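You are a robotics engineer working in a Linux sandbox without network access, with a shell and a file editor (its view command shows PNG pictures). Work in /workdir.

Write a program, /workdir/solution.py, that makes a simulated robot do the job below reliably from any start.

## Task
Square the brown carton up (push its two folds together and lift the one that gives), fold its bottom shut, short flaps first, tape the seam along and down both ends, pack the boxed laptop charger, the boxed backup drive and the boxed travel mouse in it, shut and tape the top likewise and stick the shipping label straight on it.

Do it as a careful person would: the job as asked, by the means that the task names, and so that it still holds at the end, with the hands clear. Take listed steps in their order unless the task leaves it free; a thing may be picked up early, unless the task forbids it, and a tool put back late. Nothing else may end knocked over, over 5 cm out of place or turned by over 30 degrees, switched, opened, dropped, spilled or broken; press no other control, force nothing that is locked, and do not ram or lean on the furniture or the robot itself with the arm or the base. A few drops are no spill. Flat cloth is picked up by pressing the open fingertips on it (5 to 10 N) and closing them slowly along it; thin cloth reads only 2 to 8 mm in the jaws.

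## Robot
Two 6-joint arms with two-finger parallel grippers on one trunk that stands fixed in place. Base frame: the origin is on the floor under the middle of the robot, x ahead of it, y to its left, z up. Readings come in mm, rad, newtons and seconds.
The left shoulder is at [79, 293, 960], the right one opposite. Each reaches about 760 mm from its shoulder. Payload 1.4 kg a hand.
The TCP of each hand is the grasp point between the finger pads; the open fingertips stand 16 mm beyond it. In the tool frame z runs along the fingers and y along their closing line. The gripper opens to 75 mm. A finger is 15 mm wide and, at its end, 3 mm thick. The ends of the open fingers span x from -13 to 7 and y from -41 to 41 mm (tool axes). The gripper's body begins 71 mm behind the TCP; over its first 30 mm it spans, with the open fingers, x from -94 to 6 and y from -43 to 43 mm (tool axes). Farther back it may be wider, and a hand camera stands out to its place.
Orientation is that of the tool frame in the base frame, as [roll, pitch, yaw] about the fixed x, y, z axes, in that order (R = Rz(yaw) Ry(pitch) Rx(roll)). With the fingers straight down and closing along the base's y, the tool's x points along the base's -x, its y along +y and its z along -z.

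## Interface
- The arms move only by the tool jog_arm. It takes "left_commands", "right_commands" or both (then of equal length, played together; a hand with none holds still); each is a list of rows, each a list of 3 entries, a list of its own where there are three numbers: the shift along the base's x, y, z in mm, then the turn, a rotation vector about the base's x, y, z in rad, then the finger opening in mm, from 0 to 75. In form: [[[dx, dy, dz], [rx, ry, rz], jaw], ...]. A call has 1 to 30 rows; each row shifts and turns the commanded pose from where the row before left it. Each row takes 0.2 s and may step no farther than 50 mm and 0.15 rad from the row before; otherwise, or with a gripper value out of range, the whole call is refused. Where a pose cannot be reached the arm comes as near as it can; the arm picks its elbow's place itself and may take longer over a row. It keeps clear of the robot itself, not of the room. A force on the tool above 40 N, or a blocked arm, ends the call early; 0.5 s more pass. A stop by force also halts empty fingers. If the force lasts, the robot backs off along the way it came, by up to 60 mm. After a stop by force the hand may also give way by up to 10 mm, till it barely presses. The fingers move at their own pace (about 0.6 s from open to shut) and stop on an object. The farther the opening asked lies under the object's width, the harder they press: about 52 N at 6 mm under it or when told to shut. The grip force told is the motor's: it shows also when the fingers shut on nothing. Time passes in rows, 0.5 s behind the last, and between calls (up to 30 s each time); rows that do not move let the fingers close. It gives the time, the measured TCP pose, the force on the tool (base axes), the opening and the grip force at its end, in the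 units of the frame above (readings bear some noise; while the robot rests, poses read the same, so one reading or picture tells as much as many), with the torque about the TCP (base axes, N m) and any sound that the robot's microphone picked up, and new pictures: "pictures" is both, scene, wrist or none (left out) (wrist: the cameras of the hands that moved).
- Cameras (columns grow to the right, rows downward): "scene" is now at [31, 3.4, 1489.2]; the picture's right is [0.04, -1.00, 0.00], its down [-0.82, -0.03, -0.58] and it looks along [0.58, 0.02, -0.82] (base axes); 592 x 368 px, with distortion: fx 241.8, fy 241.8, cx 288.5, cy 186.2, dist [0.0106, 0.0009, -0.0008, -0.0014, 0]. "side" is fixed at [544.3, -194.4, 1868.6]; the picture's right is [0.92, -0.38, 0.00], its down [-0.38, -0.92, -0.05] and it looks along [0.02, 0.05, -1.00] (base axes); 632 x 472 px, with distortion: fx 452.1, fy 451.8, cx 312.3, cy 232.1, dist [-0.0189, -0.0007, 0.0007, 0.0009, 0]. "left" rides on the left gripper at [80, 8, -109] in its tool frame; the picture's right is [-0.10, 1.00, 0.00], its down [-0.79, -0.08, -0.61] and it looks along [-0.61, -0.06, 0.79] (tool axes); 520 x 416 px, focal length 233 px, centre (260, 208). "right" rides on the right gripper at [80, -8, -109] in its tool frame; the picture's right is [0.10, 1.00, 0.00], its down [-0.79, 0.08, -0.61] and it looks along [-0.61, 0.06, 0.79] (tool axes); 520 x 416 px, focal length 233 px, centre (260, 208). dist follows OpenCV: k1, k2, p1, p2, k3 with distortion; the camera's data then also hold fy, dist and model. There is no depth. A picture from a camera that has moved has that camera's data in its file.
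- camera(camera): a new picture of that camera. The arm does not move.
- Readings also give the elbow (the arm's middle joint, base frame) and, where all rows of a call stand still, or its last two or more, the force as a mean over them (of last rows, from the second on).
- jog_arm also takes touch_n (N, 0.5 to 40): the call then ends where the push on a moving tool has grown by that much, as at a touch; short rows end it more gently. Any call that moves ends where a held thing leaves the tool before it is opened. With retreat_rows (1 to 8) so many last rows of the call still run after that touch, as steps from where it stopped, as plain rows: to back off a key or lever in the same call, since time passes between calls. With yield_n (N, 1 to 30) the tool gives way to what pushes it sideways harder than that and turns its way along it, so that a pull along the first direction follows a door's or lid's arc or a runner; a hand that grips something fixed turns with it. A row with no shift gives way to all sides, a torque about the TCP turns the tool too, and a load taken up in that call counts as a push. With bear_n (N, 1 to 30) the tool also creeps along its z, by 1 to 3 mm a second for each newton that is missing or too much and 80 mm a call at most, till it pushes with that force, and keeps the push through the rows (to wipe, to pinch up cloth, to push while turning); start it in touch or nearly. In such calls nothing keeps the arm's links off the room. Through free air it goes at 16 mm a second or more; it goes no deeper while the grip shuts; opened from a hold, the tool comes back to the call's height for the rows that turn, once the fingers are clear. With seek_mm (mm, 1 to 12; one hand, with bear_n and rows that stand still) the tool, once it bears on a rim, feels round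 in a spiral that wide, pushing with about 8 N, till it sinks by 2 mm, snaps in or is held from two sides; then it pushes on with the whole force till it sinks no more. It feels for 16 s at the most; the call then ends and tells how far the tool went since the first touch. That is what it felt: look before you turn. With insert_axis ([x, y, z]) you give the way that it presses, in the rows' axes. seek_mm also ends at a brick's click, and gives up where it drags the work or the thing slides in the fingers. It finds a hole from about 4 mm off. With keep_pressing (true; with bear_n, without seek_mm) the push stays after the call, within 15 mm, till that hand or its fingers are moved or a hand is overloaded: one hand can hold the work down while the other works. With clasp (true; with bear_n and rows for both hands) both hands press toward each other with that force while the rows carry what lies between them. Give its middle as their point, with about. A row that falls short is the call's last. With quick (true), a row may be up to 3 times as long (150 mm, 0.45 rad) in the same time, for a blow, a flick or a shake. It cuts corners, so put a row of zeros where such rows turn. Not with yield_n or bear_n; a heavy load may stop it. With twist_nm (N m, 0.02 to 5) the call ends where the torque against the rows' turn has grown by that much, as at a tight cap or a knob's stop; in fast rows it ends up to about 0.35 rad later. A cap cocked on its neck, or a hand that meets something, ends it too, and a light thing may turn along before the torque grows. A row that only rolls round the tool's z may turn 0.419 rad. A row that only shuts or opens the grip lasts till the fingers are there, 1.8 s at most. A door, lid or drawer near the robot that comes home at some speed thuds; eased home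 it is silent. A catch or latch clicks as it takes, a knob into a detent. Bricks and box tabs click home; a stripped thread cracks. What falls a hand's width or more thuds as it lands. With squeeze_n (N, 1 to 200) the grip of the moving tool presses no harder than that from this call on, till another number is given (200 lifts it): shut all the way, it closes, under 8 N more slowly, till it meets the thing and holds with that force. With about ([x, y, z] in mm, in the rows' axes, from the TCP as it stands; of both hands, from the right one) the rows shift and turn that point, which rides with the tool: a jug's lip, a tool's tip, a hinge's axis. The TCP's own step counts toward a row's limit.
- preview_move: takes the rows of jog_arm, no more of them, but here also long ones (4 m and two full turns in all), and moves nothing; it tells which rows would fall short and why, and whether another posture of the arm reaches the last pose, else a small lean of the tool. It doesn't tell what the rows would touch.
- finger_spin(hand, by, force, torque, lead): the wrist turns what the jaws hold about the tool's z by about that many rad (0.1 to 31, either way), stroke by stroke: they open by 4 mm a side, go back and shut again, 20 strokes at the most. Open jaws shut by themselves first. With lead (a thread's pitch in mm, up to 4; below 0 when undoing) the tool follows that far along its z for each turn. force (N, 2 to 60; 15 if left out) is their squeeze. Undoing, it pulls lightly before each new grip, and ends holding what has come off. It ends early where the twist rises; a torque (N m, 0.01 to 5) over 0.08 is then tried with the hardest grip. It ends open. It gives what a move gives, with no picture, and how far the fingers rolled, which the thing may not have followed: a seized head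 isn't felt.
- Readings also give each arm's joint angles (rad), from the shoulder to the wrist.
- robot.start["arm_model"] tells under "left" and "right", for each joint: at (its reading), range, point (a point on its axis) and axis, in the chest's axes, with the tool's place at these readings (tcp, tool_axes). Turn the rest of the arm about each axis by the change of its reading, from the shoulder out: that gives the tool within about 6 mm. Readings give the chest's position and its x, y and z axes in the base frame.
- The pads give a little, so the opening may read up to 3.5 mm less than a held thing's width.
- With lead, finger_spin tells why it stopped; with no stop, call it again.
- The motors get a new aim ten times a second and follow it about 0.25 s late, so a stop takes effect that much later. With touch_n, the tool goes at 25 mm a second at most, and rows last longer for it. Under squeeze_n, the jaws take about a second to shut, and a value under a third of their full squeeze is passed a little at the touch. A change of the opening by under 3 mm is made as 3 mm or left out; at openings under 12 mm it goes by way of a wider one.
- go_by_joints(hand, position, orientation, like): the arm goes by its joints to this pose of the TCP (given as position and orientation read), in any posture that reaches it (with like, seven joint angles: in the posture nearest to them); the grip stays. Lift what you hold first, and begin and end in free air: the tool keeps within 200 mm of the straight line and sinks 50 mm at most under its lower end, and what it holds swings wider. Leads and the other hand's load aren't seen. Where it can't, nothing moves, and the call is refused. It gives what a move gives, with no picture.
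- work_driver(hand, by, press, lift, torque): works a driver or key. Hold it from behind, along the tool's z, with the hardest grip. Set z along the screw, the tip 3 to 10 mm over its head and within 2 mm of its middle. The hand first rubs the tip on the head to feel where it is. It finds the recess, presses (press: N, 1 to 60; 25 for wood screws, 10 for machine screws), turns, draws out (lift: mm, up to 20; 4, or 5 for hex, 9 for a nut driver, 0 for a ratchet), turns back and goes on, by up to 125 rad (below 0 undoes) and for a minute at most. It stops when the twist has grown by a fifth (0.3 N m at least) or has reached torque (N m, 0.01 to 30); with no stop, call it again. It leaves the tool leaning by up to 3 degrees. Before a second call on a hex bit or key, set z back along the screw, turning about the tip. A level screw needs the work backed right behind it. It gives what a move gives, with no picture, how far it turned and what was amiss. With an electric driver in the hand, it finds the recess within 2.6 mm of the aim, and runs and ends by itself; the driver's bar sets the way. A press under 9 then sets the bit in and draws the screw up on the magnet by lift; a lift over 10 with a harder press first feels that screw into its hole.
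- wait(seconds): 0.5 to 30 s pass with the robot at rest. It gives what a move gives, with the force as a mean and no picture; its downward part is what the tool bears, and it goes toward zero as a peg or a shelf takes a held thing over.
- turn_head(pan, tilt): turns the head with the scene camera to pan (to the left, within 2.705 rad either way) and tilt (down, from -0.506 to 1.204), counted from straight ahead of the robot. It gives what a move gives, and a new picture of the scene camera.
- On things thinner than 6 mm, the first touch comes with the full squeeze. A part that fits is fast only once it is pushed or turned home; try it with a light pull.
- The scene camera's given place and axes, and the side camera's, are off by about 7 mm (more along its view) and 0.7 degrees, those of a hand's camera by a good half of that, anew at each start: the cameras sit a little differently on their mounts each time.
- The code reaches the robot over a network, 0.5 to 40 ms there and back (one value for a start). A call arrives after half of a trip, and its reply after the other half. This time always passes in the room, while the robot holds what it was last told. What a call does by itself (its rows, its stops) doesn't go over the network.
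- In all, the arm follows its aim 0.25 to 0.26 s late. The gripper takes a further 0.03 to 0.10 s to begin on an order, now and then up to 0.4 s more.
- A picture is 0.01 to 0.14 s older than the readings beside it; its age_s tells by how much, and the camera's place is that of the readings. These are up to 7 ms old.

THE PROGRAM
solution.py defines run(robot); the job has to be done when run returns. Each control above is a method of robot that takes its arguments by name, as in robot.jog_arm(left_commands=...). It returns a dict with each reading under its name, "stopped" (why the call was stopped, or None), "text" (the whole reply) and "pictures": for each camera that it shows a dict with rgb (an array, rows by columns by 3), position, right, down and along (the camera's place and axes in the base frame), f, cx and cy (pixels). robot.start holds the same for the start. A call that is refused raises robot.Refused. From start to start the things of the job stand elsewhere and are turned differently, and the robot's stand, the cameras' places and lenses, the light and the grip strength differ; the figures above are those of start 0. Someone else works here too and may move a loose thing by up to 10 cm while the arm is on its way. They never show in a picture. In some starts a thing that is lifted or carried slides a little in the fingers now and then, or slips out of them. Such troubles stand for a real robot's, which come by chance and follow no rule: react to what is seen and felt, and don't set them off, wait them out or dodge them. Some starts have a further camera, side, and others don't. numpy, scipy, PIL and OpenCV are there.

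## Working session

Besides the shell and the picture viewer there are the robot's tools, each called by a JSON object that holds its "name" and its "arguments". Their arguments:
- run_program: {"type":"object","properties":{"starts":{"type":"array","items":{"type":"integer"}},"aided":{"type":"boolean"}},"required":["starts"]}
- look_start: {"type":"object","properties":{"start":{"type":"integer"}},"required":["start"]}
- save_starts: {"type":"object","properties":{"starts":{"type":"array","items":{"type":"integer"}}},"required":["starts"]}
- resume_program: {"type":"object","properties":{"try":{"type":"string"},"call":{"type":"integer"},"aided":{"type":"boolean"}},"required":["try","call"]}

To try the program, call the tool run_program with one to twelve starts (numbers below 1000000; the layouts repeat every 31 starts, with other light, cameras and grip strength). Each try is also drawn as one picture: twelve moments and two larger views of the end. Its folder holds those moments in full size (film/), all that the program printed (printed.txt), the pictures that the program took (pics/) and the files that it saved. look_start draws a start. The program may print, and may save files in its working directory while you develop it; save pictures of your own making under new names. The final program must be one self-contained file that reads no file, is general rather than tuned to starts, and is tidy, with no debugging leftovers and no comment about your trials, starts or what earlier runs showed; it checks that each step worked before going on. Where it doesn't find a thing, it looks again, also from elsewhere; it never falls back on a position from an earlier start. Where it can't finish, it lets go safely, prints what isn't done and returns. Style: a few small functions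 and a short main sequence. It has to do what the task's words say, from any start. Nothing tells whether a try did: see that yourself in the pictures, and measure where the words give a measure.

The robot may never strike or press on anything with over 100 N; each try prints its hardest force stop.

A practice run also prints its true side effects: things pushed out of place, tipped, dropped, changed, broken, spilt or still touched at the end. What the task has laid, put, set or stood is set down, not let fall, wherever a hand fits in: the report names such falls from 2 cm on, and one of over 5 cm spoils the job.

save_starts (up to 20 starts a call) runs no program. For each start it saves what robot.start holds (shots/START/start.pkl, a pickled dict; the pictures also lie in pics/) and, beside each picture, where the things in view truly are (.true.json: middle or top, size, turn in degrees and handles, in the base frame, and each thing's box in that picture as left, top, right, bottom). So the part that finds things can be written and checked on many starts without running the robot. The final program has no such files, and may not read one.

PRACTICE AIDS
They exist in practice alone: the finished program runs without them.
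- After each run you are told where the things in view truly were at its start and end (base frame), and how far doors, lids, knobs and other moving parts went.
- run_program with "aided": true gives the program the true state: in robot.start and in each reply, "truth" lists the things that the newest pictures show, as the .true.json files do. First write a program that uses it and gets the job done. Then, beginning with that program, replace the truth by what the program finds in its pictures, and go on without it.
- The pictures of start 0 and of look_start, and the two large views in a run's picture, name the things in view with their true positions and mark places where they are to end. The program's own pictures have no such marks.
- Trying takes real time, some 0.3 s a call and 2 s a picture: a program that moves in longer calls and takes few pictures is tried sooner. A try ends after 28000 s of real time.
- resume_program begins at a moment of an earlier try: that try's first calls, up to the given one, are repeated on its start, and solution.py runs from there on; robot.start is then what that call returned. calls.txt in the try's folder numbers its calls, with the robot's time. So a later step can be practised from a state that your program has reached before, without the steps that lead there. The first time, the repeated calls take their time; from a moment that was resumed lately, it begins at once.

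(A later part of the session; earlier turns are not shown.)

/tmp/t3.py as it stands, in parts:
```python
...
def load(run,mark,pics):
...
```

```bash
cd /workdir; tools/sm 149 "FAILED|RETRY|LOST|HUB|thud|# find|TROUBLE" 130
```

```text
== 149_start52 0 find the things call 61 t 133.8
 # find mat [540. -135. -3.] 0.3 0
 # find carton [490. -175. -90.] 0.7 0
 # find gun [560. -540. 0.] 0.6 0
 # find feeder [660. 65. -90.] 0.65 0
 # find charger [395. 75. 156.] 0.83 0
 # find drive [540. 105. 114.] 0.72 0
 # find mouse [430. 255. 66.] 0.82 0
HUB 0 gate 13 [0 1 0 -2] 55.1 55.1 21.8
HUB 0 back 24 [0 1 -1 -2] 55.1 54.9 21.8
HUB 1 gate 12 [0 13 -12 -6] 54.4 55.2 21.8
HUB 1 back 23 [0 12 -14 -6] 54.4 54.6 21.8
HUB 2 gate 13 [0 0 1 -2] 55.2 55.3 21.8
HUB 2 back 24 [0 -1 -1 -1] 55.2 55.2 21.8
HUB 3 gate 12 [0 0 2 -2] 55.3 55 21.8
HUB 3 back 23 [0 -1 0 -1] 55.3 55.7 21.8
HUB 4 gate 13 [0 0 1 -1] 54.9 55.7 21.8
HUB 4 back 24 [0 0 0 0] 54.9 54.3 21.8
HUB 5 gate 12 [0 1 1 -1] 55.1 55.2 21.8
HUB 5 back 23 [0 0 0 -1] 55.1 54.7 21.8
HUB 6 gate 13 [0 0 2 -2] 54.4 54.8 21.8
HUB 6 back 25 [0 -1 0 -2] 54.4 54.4 21.8
HUB 7 gate 12 [0 0 1 -2] 55.2 54.5 21.8
HUB 7 back 23 [0 -1 -1 -2] 55.2 54.4 21.8
== 149_start55 0 find the things call 61 t 132.3
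 # find mat [555. -60. -3.] 0.3 0
 # find carton [500. -115. -90.] 0.72 0
 # find gun [665. -510. 18.] 0.48 0
 # find feeder [640. 165. -90.] 0.73 0
 # find charger [415. 190. 90.] 0.82 0
 # find drive [515. 75. 144.] 0.77 0
 # find mouse [460. 325. 126.] 0.79 0
HUB 0 gate 13 [0 -1 0 -2] 56.8 57 21.8
HUB 0 back 24 [0 -1 0 -2] 56.8 57.3 21.8
HUB 1 gate 12 [0 -2 0 -3] 57.3 56.9 21.8
 ~ heard: thud
 TROUBLE stopped in row 7 (right hand): the held thing left the tool; the commanded pose is now the measured [] [array([544, -553,
LOST 1 18 stopped in row 7 (right hand): the held thing left the tool; the commanded pose is now the measured one
 # find gun [465. -680. 132.] 0.24 1
 # find gun [470. -685. 132.] 0.29 1
 # find gun [470. -685. 132.] 0.31 1
 # find gun [470. -685. 132.] 0.31 1
 # find gun [470. -685. 132.] 0.31 1
 # find gun [465. -685. 132.] 0.27 1
 # find gun [460. -700. 126.] 0.25 1
 # find gun [460. -700. 126.] 0.25 1
 # find gun [460. -700. 126.] 0.23 1
 # find gun [460. -700. 126.] 0.23 1
 # find gun [460. -700. 126.] 0.23 1
 # find gun [460. -700. 126.] 0.22 1
FAILED Trouble('the gun is not to be found') [('recover', 1147), ('seek', 1071)]
== 149_start60 0 find the things call 61 t 132.6
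 # find mat [530. -115. 0.] 0.36 0
 # find carton [510. -205. -72.] 0.68 0
 # find gun [585. -570. 0.] 0.55 0
 # find feeder [670. 65. -78.] 0.62 0
 # find charger [435. 115. 96.] 0.8 0
 # find drive [540. 70. 60.] 0.71 0
 # find mouse [470. 275. 150.] 0.75 0
HUB 0 gate 13 [0 10 -11 1] 54.6 55.4 22.0
HUB 0 back 24 [0 9 -12 1] 54.6 54.7 22.0
HUB 1 gate 12 [0 15 -16 -1] 55.1 54.9 22.0
HUB 1 back 22 [0 15 -19 -3] 55.1 54.9 22.0
HUB 2 gate 14 [0 0 2 7] 55.3 54.9 22.0
HUB 2 back 25 [0 -1 -1 6] 55.3 55.3 22.0
HUB 3 gate 12 [0 0 1 7] 54.9 54.6 22.0
HUB 3 back 22 [0 3 -1 1] 54.9 54.8 22.0
 TROUBLE stopped in row 6 (right hand): the held thing left the tool; the commanded pose is now the measured [] [array([367, -673,
LOST 4 3 stopped in row 6 (right hand): the held thing left the tool; the commanded pose is now the measured one
 # find gun [435. -605. 30.] 0.59 0
HUB 5 gate 12 [0 0 1 6] 55.5 54.8 22.0
HUB 5 back 22 [0 -1 0 6] 55.5 55.4 22.0
HUB 6 gate 13 [0 7 -5 2] 55.3 55.4 22.0
HUB 6 back 24 [0 6 -7 2] 55.3 54.9 22.0
HUB 7 gate 12 [0 0 1 4] 55.2 54.9 22.0
HUB 7 back 22 [0 -1 0 4] 55.2 55.2 22.0
== 149_start62 0 find the things call 61 t 133.4
 # find mat [555. -130. 0.] 0.25 0
 # find carton [535. -165. -84.] 0.7 0
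 # find gun [565. -530. 0.] 0.56 0
 # find feeder [610. 70. -96.] 0.63 0
 # find charger [405. 110. 66.] 0.82 0
 # find drive [510. 50. 72.] 0.7 0
 # find mouse [490. 240. 0.] 0.85 0
HUB 0 gate 13 [0 0 1 -1] 52 52.1 21.8
HUB 0 back 24 [0 -1 0 -1] 52 52.4 21.8
 ~ heard: thud, thud
 TROUBLE stopped in row 5 (right hand): the held thing left the tool; the commanded pose is now the measured [] [array([610, -376,
LOST 1 12 stopped in row 5 (right hand): the held thing left the tool; the commanded pose is now the measured one
 # find gun [710. -480. 108.] 0.47 0
LOST 2 None the right hand finds no room
 # find gun [710. -480. 108.] 0.48 0
LOST 3 None the right hand finds no room
 # find gun [705. -480. 108.] 0.46 0
LOST 4 None the right hand finds no room
 # find gun [705. -480. 108.] 0.47 0
LOST 5 None the right hand finds no room
 # find gun [705. -480. 108.] 0.46 0
LOST 6 None the right hand finds no room
 # find gun [710. -480. 108.] 0.47 0
LOST 7 None the right hand finds no room
 # find gun [705. -480. 108.] 0.46 0
== 149_start64 0 find the things call 61 t 133.1
 # find mat [505. -140. 0.] 0.25 0
 # find carton [485. -155. -117.] 0.71 0
 # find gun [585. -540. 0.] 0.54 0
 # find feeder [585. 100. -60.] 0.76 0
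 # find charger [405. 25. 12.] 0.82 0
 # find drive [465. 130. 96.] 0.69 0
 # find mouse [400. 285. 0.] 0.81 0
HUB 0 gate 13 [0 -1 0 13] 51.3 50.8 21.8
HUB 0 back 25 [0 -1 0 3] 51.3 51.1 21.8
HUB 1 gate 12 [0 -1 0 11] 51.1 51.3 21.8
HUB 1 back 22 [0 -1 -1 1] 51.1 51.1 21.8
HUB 2 gate 14 [0 1 0 11] 51.6 50.8 21.8
HUB 2 back 25 [0 0 0 3] 51.6 51.1 21.8
HUB 3 gate 12 [0 1 0 11] 50.7 51.3 21.8
HUB 3 back 23 [0 0 0 3] 50.7 51.8 21.8
HUB 4 gate 13 [0 0 0 10] 51.6 51.1 21.8
HUB 4 back 25 [0 5 -7 -4] 51.6 50.8 21.8
HUB 5 gate 12 [0 1 0 14] 51.1 51 21.8
HUB 5 back 22 [0 0 -1 4] 51.1 51.1 21.8
HUB 6 gate 13 [0 1 0 12] 51.2 51 21.8
HUB 6 back 24 [0 6 -6 -2] 51.2 50.6 21.8
HUB 7 gate 12 [0 0 0 8] 51 51.4 21.8
HUB 7 back 22 [0 0 0 0] 51 51.4 21.8
== 149_start67 0 find the things call 61 t 132.8
 # find mat [525. -85. 0.] 0.29 0
 # find carton [520. -140. -114.] 0.7 0
 # find gun [570. -510. -12.] 0.57 0
 # find feeder [600. 165. -96.] 0.7 0
 # find charger [355. 80. 114.] 0.83 0
 # find drive [505. 95. 84.] 0.77 0
 # find mouse [425. 275. 78.] 0.84 0
HUB 0 gate 14 [0 2 1 3] 50.9 51.7 21.8
 TROUBLE stopped in row 11 (right hand): the held thing left the tool; the commanded pose is now the measured [] [array([528, -567
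LOST 0 19 stopped in row 11 (right hand): the held thing left the tool; the commanded pose is now the measured one
 # find gun [340. -580. 114.] 0.44 1
 # find gun [345. -585. 36.] 0.52 1
 # find gun [455. -585. 36.] 0.58 0
HUB 1 gate 12 [0 0 1 5] 51.3 50.6 21.8
HUB 1 back 23 [0 -1 0 4] 51.3 51.4 21.8
 TROUBLE stopped in row 28 (right hand): the held thing left the tool; the commanded pose is now the measured [] [array([540, -554
LOST 2 10 stopped in row 28 (right hand): the held thing left the tool; the commanded pose is now the measured one
 # find gun [560. -380. 156.] 0.5 0
 # find gun [545. -400. 102.] 0.51 0
 # find gun [520. -410. 60.] 0.58 0
HUB 3 gate 12 [0 1 2 5] 51.3 50.6 21.8
 ~ heard: thud
 TROUBLE stopped in row 17 (right hand): the held thing left the tool; the commanded pose is now the measured [] [array([479, -617
LOST 3 19 stopped in row 17 (right hand): the held thing left the tool; the commanded pose is now the measured one
 # find gun [455. -665. 90.] 0.21 0
 # find gun [455. -665. 90.] 0.22 0
 # find gun [460. -670. 90.] 0.22 0
 # find gun [460. -670. 90.] 0.22 0
 # find gun [460. -670. 90.] 0.22 0
 # find gun [460. -670. 90.] 0.21 0
 # find gun [455. -665. 90.] 0.2 0
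 # find gun [455. -665. 90.] 0.2 0
 # find gun [455. -670. 90.] 0.21 0
 # find gun [455. -670. 90.] 0.21 0
 # find gun [455. -670. 90.] 0.21 0
 # find gun [455. -670. 90.] 0.2 0
FAILED Trouble('the gun is not to be found') [('recover', 1147), ('seek', 1071)]
```

```bash
cd /workdir && python3 - <<'EOF'
import glob,cv2,numpy as np
tiles=[]
for r in ('148_start55','149_start55','149_start67'):
    fs=sorted(glob.glob('runs/%s/pics/*_right.png'%r))
    best=[]
    for f in fs[-7:]:
        im=cv2.imread(f);red=((im[...,2]>1.9*im[...,1].astype(int))&(im[...,2]>110)&(im[...,0]>0.6*im[...,1]))
        best.append((red.sum(),f))
    for _,f in sorted(best)[-2:]:
        im=cv2.imread(f);red=((im[...,2]>1.9*im[...,1].astype(int))&(im[...,2]>110)&(im[...,0]>0.6*im[...,1]))
        c=np.argwhere(red).mean(0).astype(int);y=np.clip(c[0]-120,0,416-240);x=np.clip(c[1]-150,0,520-300)
        t=cv2.resize(im[y:y+240,x:x+300],None,fx=1.6,fy=1.6,interpolation=cv2.INTER_CUBIC);cv2.putText(t,f[5:],(4,14),0,.45,(0,255,255));tiles.append(t)
cv2.imwrite('/tmp/o.png',np.vstack([np.hstack(tiles[0::2]),np.hstack(tiles[1::2])]))
EOF
python3 - <<'EOF'
import glob,pickle
d,n,T,pos=pickle.load(open(sorted(glob.glob('/workdir/runs/149_start55/mark*'))[0],'rb'));print(T['red tape gun'])
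EOF
```

```text
Traceback (most recent call last):
  File "<stdin>", line 2, in <module>
ModuleNotFoundError: No module named 'job'
```

View /tmp/o.png

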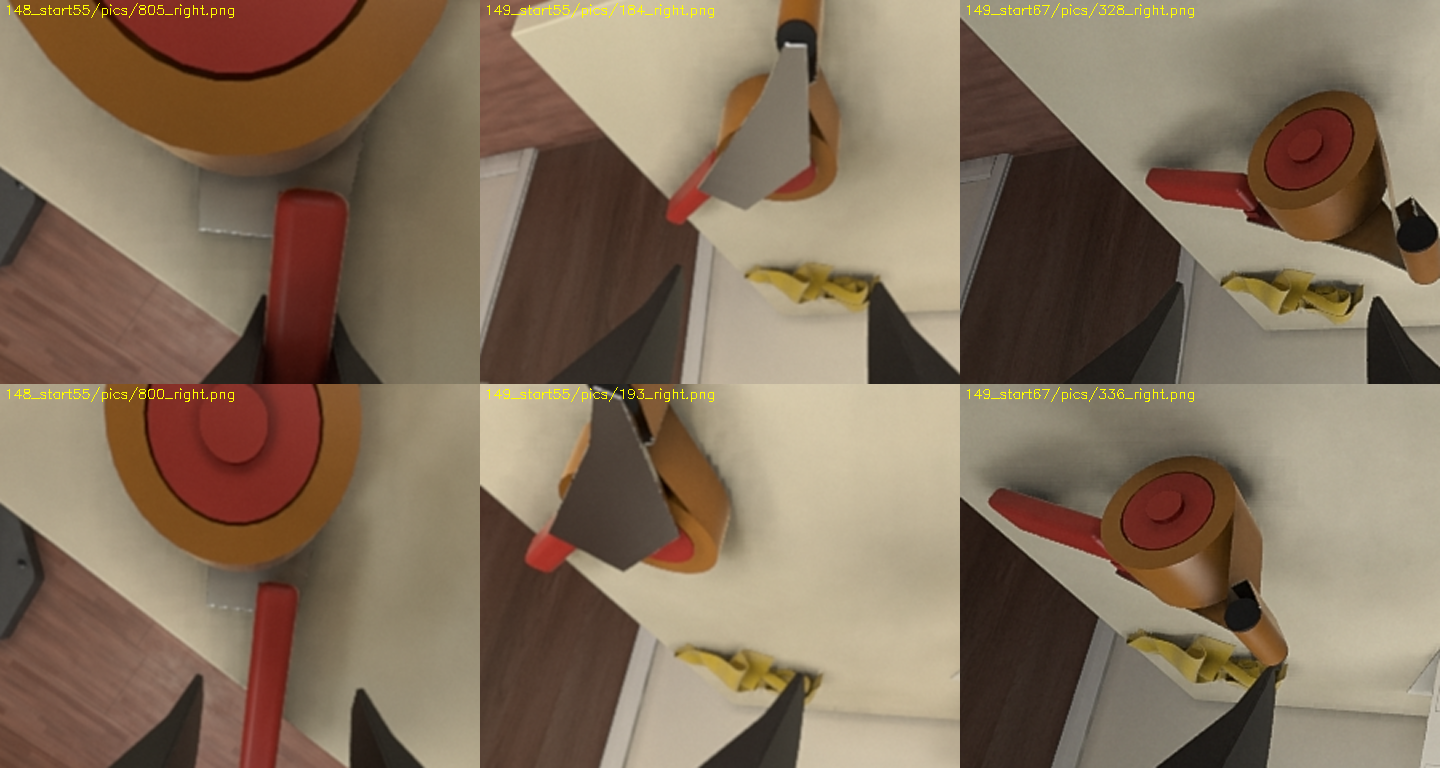

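```bash
cd /workdir && wc -l src/*.py && cat src/60_gun.py
```

```text
   152 src/10_base.py
   342 src/20_sight.py
   101 src/30_things.py
   198 src/40_arms.py
   157 src/45_plan.py
   208 src/50_survey.py
   122 src/60_gun.py
    80 src/61_slide.py
   161 src/62_square.py
   293 src/64_flaps.py
   178 src/66_tape.py
    69 src/68_turn.py
   110 src/70_pack.py
    97 src/72_label.py
    29 src/90_main.py
  2297 total


# ---------------------------------------------------------------- handling the tape gun

HANDLE, ROLLER, GUN_MIDDLE = np.array([[-106, -26.5, 0], [103, -60, 0], [-16, -6.5, 0]])
OVERTURNED_HANDLE = np.array([-135, 26.5, -6])
GUN_WEIGHT, GUN_PARTS = 4.5, (((-60, 118), (-74, 54), (-30, 30)), ((-192, -60), (-38, -15), (-17, 17)))
CARRY_GRASPS, WORK_GRASP = [reaching(0, slope) for slope in (80, 70, 60, 90, 50, 40)], reaching(0, 70, 180)
PARKING = np.array([425, -605, 32])


def handle_of(bot):
    """Where the gun is taken as it lies, in its own axes."""
    return HANDLE if bot.belief.shapes['gun'] is gun_shape else OVERTURNED_HANDLE


def gun_aim(pose, grasp, lift=0.0, jaw=None, handle=HANDLE):
    """The hand round the handle of a gun that lies at pose."""
    axes = turn(Z, pose[2])
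    return Aim(on_bench(pose, 29 + lift) + axes @ handle, axes @ grasp, jaw, at=ZERO)


def gun_load(grasp, handle):
    mirror, bulk = [1, -np.sign(handle[1]), 1], np.vstack([list(product(*part)) for part in GUN_PARTS])
    return Load(GUN_WEIGHT, (GUN_MIDDLE * mirror - handle) @ grasp, (bulk * mirror - handle) @ grasp)


def grip_gun(bot, grasp):
    handle = handle_of(bot)
    go(bot, 'right', gun_aim(bot.belief['gun'], grasp, 85, 60, handle))
    confirm(bot, 'gun', 'right')
    pose = bot.belief['gun']
    bot.homes.setdefault('gun', pose)
    bot.move(15, hold=0, right=gun_aim(pose, grasp, 40, None, handle))
    bot.move(10, options=GENTLY, right=gun_aim(pose, grasp, 0, None, handle))
    if not 17 < bot.grip('right', 0) < 27:
        raise Trouble('the tape gun is not in the hand')
    bot.belief.drop('gun')
    bot.loads['right'] = gun_load(grasp, handle)


def lay_gun(bot, grasp, pose):
    bot.move(20, right=gun_aim(pose, grasp, 45))
    bot.move(8, right=gun_aim(pose, grasp, 1))
    bot.loads['right'] = Load()
    bot.move(hold=2, right=gun_aim(pose, grasp))
    bot.grip('right', 60)
    bot.belief.set('gun', pose, [4, 4, 3], gun_shape)
    bot.move(20, right=gun_aim(pose, grasp, 85))


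def carry_grasp(bot, goals):
    """A grasp that suits the gun where it lies and at some goals."""
    poses = [bot.belief['gun'], *goals]
    plans = ([gun_aim(pose, grasp, lift, 60, handle_of(bot)) for pose in poses for lift in (0, 85)] for grasp in CARRY_GRASPS)
    return turn(Z, -poses[0][2]) @ choose(bot, 'right', plans, [obstacles(bot, ['gun'])], enough=10, needed=0)[0].tool


def spin_gun(bot):
    """Swing the gun's handle toward the robot with a fingertip; the gun pivots on its roll."""
    pose, handle = bot.belief['gun'], handle_of(bot)
    swing = np.clip(wrap(heading_of(on_bench(pose) - shoulder('right')) - pose[2]), -70, 70)
    steps = [(0, 10, 75), (0, 10, 28), *((share, 0, 28) for share in np.linspace(0, 1, 5)), (1, 10, 75)]

    def path(tool, lever, beside):
        return [Aim(on_bench(pose, up) + turn(Z, pose[2] + share * swing)
                    @ [-lever, handle[1] + np.sign(swing) * (beside + off), handle[2]], tool, 0) for share, off, up in steps]
    scenes = [obstacles(bot, ['gun']) + [(*faces(solid), True) for solid in bot.belief.shapes['gun'](pose + share * swing * Z)]
              for share, _, _ in steps]
    aims = choose(bot, 'right', (path(*way) for way in product(TOOLS, (120, 85), (24, 34, 44))), scenes, enough=6, spare=25)
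    go(bot, 'right', aims[0])
    bot.move(10, options=GENTLY, right=aims[1:])
    seek(bot, 'gun', ['right'])


def pick_gun(bot, *goals):
    """Take the gun up, after spinning it if it lies awkwardly; gives the grasp."""
    for _ in range(2):
        if not succeeds(carry_grasp, bot, goals):
            spin_gun(bot)
    grasp = carry_grasp(bot, goals)
    grip_gun(bot, grasp)
    bot.move(15, right=bot.shifted('right', 45 * Z))
    return grasp


def right_gun(bot):
    """Turn an overturned gun back: let it hang loosely by its handle, and swing the hand across it."""
    slope = np.arcsin(-pick_gun(bot)[2, 2])
    swing = [aim_of('right', np.array([-0.55, 0.45, 1.05, 1.47, np.pi / 2 + angle, np.pi / 2]))
             for angle in np.linspace(-min(slope, 1.4), 1.4, 7)]
    go(bot, 'right', swing[0])
    bot.grip('right', 0, 9)
    bot.move(right=swing[1:])
    bot.grip('right', 0)
    bot.loads['right'] = gun_load(WORK_GRASP, OVERTURNED_HANDLE * [1, -1, 0])
    place = inboard(bot, PARKING, 85)
    go(bot, 'right', gun_aim(place, WORK_GRASP, 80))
    lay_gun(bot, WORK_GRASP, place)
    seek(bot, 'gun', ['right'])


def move_gun(bot, goal):
    """Carry the gun to a pose, unless it lies there."""
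    if handle_of(bot) is OVERTURNED_HANDLE:
        right_gun(bot)
    start = bot.belief['gun']
    if np.linalg.norm(np.r_[goal[:2] - start[:2], 2 * wrap(goal[2] - start[2])]) > 25:
        grasp = pick_gun(bot, goal)
        go(bot, 'right', gun_aim(goal, grasp, 60))
        lay_gun(bot, grasp, goal)


def park_gun(bot):
    """Lay the gun out of the carton's way, turned so that the hand can take it to work with it."""
    move_gun(bot, inboard(bot, PARKING, 85))


def return_gun(bot):
    move_gun(bot, bot.homes['gun'])
    confirm(bot, 'gun', 'right')
    go(bot, 'right', REST)
```

```bash
cd /workdir && cat src/66_tape.py && cat src/90_main.py
```

```text
# ---------------------------------------------------------------- taping

END_WALL, TAPE_DOWN = LONG / 2 + BOARD + 12, -47.0
ROLLER_PUSH, WALL_HOLD = 6.0, 27.0


def roller_aim(bot, along, height, tilt, force=ZERO):
    """The gun upright over the seam, its roller's axis so far along the carton and over its top.

    At tilt 0 the gun points straight down; with a negative tilt its handle leads the way.
    """
    pose = bot.belief['carton']
    ahead = level(pose[2])
    x, y = mix(-Z, ahead, tilt), mix(-ahead, -Z, tilt)
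    point = on_bench(pose, rim(bot) + BOARD / 2 + height) + along * ahead
    return Aim(point, np.column_stack([x, y, np.cross(x, y)]) @ WORK_GRASP, None, force, WORK_GRASP.T @ (ROLLER - HANDLE))


def gun_tilt(along, height):
    return np.interp(along, [-100, 0, 100], [18 if height < 0 else 10, 0, -57])


def gun_walls(aim):
    """The held gun as obstacles."""
    axes = aim.tool @ WORK_GRASP.T
    parts = [(np.mean(part, 1), np.ptp(part, 1) / 2) for part in GUN_PARTS]
    return [(*faces(slab('red', tcp_of(aim) + axes @ (middle - HANDLE - half * Z), *(axes * half * [1, 1, 2]).T)), False)
            for middle, half in parts]


class Roller:
    """Steers the gun's roller over the carton; lead makes up for the arm's lag, shift for the carton's place."""

    def __init__(self, bot):
        self.bot, self.shift, self.lead = bot, ZERO, ZERO

    def aim(self, along, height, tilt, force):
        aim = roller_aim(self.bot, along, height, tilt, force)
        return aim._replace(point=aim.point + self.shift + self.lead)

    def to(self, along, height, out=ZERO, push=ROLLER_PUSH, within=20):
        """Bring the roller to a place; out is the normal of the face that it presses on."""
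        bot = self.bot
        for gain in (0.6, 0.6, 0.4, 0.3, 0.3, 0.3):
            self.lead = self.lead - (self.lead @ out) * out
            aim = self.aim(along, height, gun_tilt(along, height), -push * out)
            bot.move(6, right=aim)
            miss = bot.where('right', aim.at).point - aim.point + self.lead
            m = level(bot.belief['carton'][2]); F = np.array([m, np.cross(m, Z), Z])  # DEV
            bot.note(along, height, 'miss', *[np.round(F @ v).astype(int) for v in (miss, self.lead, self.shift, bot.force('right'))])
            if abs(miss @ out) > 14 or np.linalg.norm(miss) > 30:
                raise Trouble('the roller has left its track')
            self.shift = self.shift + 0.7 * (miss @ out) * out
            self.lead = np.clip(self.lead - gain * miss, -25, 25)
            if np.linalg.norm(miss) < within:
                return
        if np.linalg.norm(miss) > within + 8:
            raise Trouble('the roller does not come to its place')

    def lay(self, places, out, rips, ease_off=True):
        """Roll through places on a face; the tape is heard to rip off its roll as it sticks."""
        self.bot.heard.clear()
        for place, push in [(places[0], 3), *product(places, [ROLLER_PUSH])] + [(places[-1], 3)] * ease_off:
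            self.to(*place, out, push)
        self.bot.note('heard', self.bot.heard)
        if self.bot.heard.count('rip') < rips:
            raise Trouble('the tape does not stick')

    def cut(self, out):
        """Tilt the gun on the far end till its blade parts the tape."""
        self.bot.heard.clear()
        for tilt in (-50, -44, -39, -35, -31):
            self.bot.move(6, right=self.aim(END_WALL, TAPE_DOWN, tilt, -ROLLER_PUSH * out))
            if 'snap' in self.bot.heard:
                self.bot.move(10, right=[self.aim(END_WALL + off, TAPE_DOWN, tilt, ZERO) for off, tilt in ((8, tilt), (30, -57))])
                return
        raise Trouble('the tape is not cut')


def hold_beside_seam(bot):
    """Move the left hand off the seam, to press on the far flap out of the gun's way."""
    heading = bot.belief['carton'][2]
    passes = [roller_aim(bot, along, 13, gun_tilt(along, 13)) for along in (-30, 20, 60, 100)]
    passes += [roller_aim(bot, END_WALL + off, height, tilt) for off, height, tilt in
               ((0, 0, -57), (0, TAPE_DOWN, -57), (0, TAPE_DOWN, -35), (30, TAPE_DOWN, -57))]
    spots = (Aim(on_flap(bot, FAR, 90, 18, along, 2), reaching(heading - off, slope, roll), 0)
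             for along in (35, 55, 15) for slope in (40, 30, 50) for off in (220, 210, 230, 200, 190) for roll in (-45, -90, 0))
    spot = choose(bot, 'left', ([spot] * len(passes) for spot in spots),
                  [scene_with(bot, {}, range(4)) + gun_walls(aim) for aim in passes], passes, 14)[0]
    withdraw(bot, 'left')
    bot.move(left=[spot._replace(point=spot.point + 70 * Z), spot._replace(point=spot.point + 10 * Z)])
    bot.move(5, left=spot)
    bear_down(bot, 10)


def bear_down(bot, force):
    bot.move(left=bot.shifted('left', force=-force * Z))


def gun_gate(bot):
    """The gun upright off the carton's right end, and joint angles that have it swung aside from there."""
    aim = roller_aim(bot, -170, 30, 0)
    return aim, inverse('right', tcp_of(aim), aim.tool)[0] - [0.35, 0, 0, 0, 0, 0]


def hub_bounds(bot):
    """The corners of the box in which the right hand's camera sees the red hub of the gun that it holds."""
    pixels = np.argwhere(bot.snap('right').masks['red'][:100])
    return np.percentile(pixels, [0.5, 99.5], axis=0) if len(pixels) else np.zeros((2, 2))


def bring_gun(bot, tolerances):
    """Stand the gun off the carton's right end; if it has slid in the fingers by then, lay it down again."""
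    park_gun(bot)
    grip_gun(bot, WORK_GRASP)
    hub = hub_bounds(bot)
    bot.move(15, right=bot.shifted('right', 120 * Z))
    gate, aside = gun_gate(bot)
    bot.travel(hold=0, right=aside)
    bot.travel(right=gate)
    bot.note('hub', hub.ravel(), (hub_bounds(bot) - hub).ravel())
    if abs(hub_bounds(bot) - hub).max() > next(tolerances):
        put_gun_by(bot)
        raise Trouble('the tape gun slides in the fingers')


def put_gun_by(bot):
    """Swing the gun aside from the carton's right end, and lay it down."""
    park = inboard(bot, PARKING, 85)
    bot.travel(hold=0, right=gun_gate(bot)[1])
    bot.travel(right=gun_aim(park, WORK_GRASP, 120))
    lay_gun(bot, WORK_GRASP, park)


def take_gun_away(bot):
    above = BENCH + rim(bot) + 60 - bot.aims['right'].point[2]
    bot.move(right=[bot.shifted('right', above * Z, force=ZERO), roller_aim(bot, 0, 75, -10), roller_aim(bot, -150, 70, -5)])
    put_gun_by(bot)


def run_tape(bot):
    """While the left hand holds the long flaps, tape up the right end, along the seam and down the left end."""
    along, roller = level(bot.belief['carton'][2]), Roller(bot)
    bot.move(15, right=[roller_aim(bot, -END_WALL - off, TAPE_DOWN, 18) for off in (28, 8)])
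    bear_down(bot, WALL_HOLD)
    roller.to(-END_WALL - 6, TAPE_DOWN, within=5)
    roller.lay([(-END_WALL, height) for height in np.linspace(TAPE_DOWN, -13, 5)], -along, 2)
    roller.to(-END_WALL - 1, 8)
    bear_down(bot, 12)
    check_carton(bot)
    roller.shift = ZERO
    roller.to(-END_WALL + 5, 18, within=5)
    roller.to(-97, 18, within=6)
    roller.lead = roller.lead - (roller.lead @ along) * along
    roller.lay([(place, 13) for place in range(-95, -30, 10)], Z, 2)
    hold_beside_seam(bot)
    roller.lay([(place, 13) for place in range(-30, 91, 10)], Z, 4, ease_off=False)
    if all(succeeds(roller.to, 100, 13, Z, push) for push in (ROLLER_PUSH, 3)):
        roller.to(104, 17)
        roller.to(END_WALL - 2, 14, within=4)
    roller.to(END_WALL + 5, -4, within=4)
    bear_down(bot, WALL_HOLD)
    roller.lay([(END_WALL, height) for height in np.linspace(-10, TAPE_DOWN, 5)], along, 2)
    roller.cut(along)


def tape_seam(bot):
    persist(bot, 'gun', ['right'], bring_gun, iter((12, 12, 20, 30, 45, 60)), tries=6)
    try:
        run_tape(bot)
    finally:
        withdraw(bot, 'left')
        go(bot, 'left', REST)
        if not succeeds(take_gun_away, bot):
            recover(bot, 'gun', ['right'])
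    watch_carton(bot, [8, 8, 4, 1, 1, 1, 1, 1])


# ---------------------------------------------------------------- the job

STEPS = [('find the things', survey),
         ('square the carton up', square_up),
         ('stand it bottom up', stand_tube),
         ('fold the short bottom flaps', shut_short_flaps),
         ('fold the long bottom flaps', shut_long_flaps),
         ('tape the bottom', tape_seam),
         ('turn the carton over', turn_over),
         ('pack it', pack_all),
         ('fold the short top flaps', shut_short_flaps),
         ('fold the long top flaps', shut_long_flaps),
         ('tape the top', tape_seam),
         ('stick the label on', label_carton),
         ('put the tape gun back', lambda bot: persist(bot, 'gun', ['right'], return_gun))]


def run(robot):
    bot = Bot(robot)
    for done, (_, step) in enumerate(STEPS):
        try:
            step(bot)
        except Trouble as trouble:
            for hand in HANDS:
                succeeds(let_go, bot, hand)
            print(f'Stopped: {trouble}. Not done:', ', '.join(words for words, _ in STEPS[done:]))
            return
```

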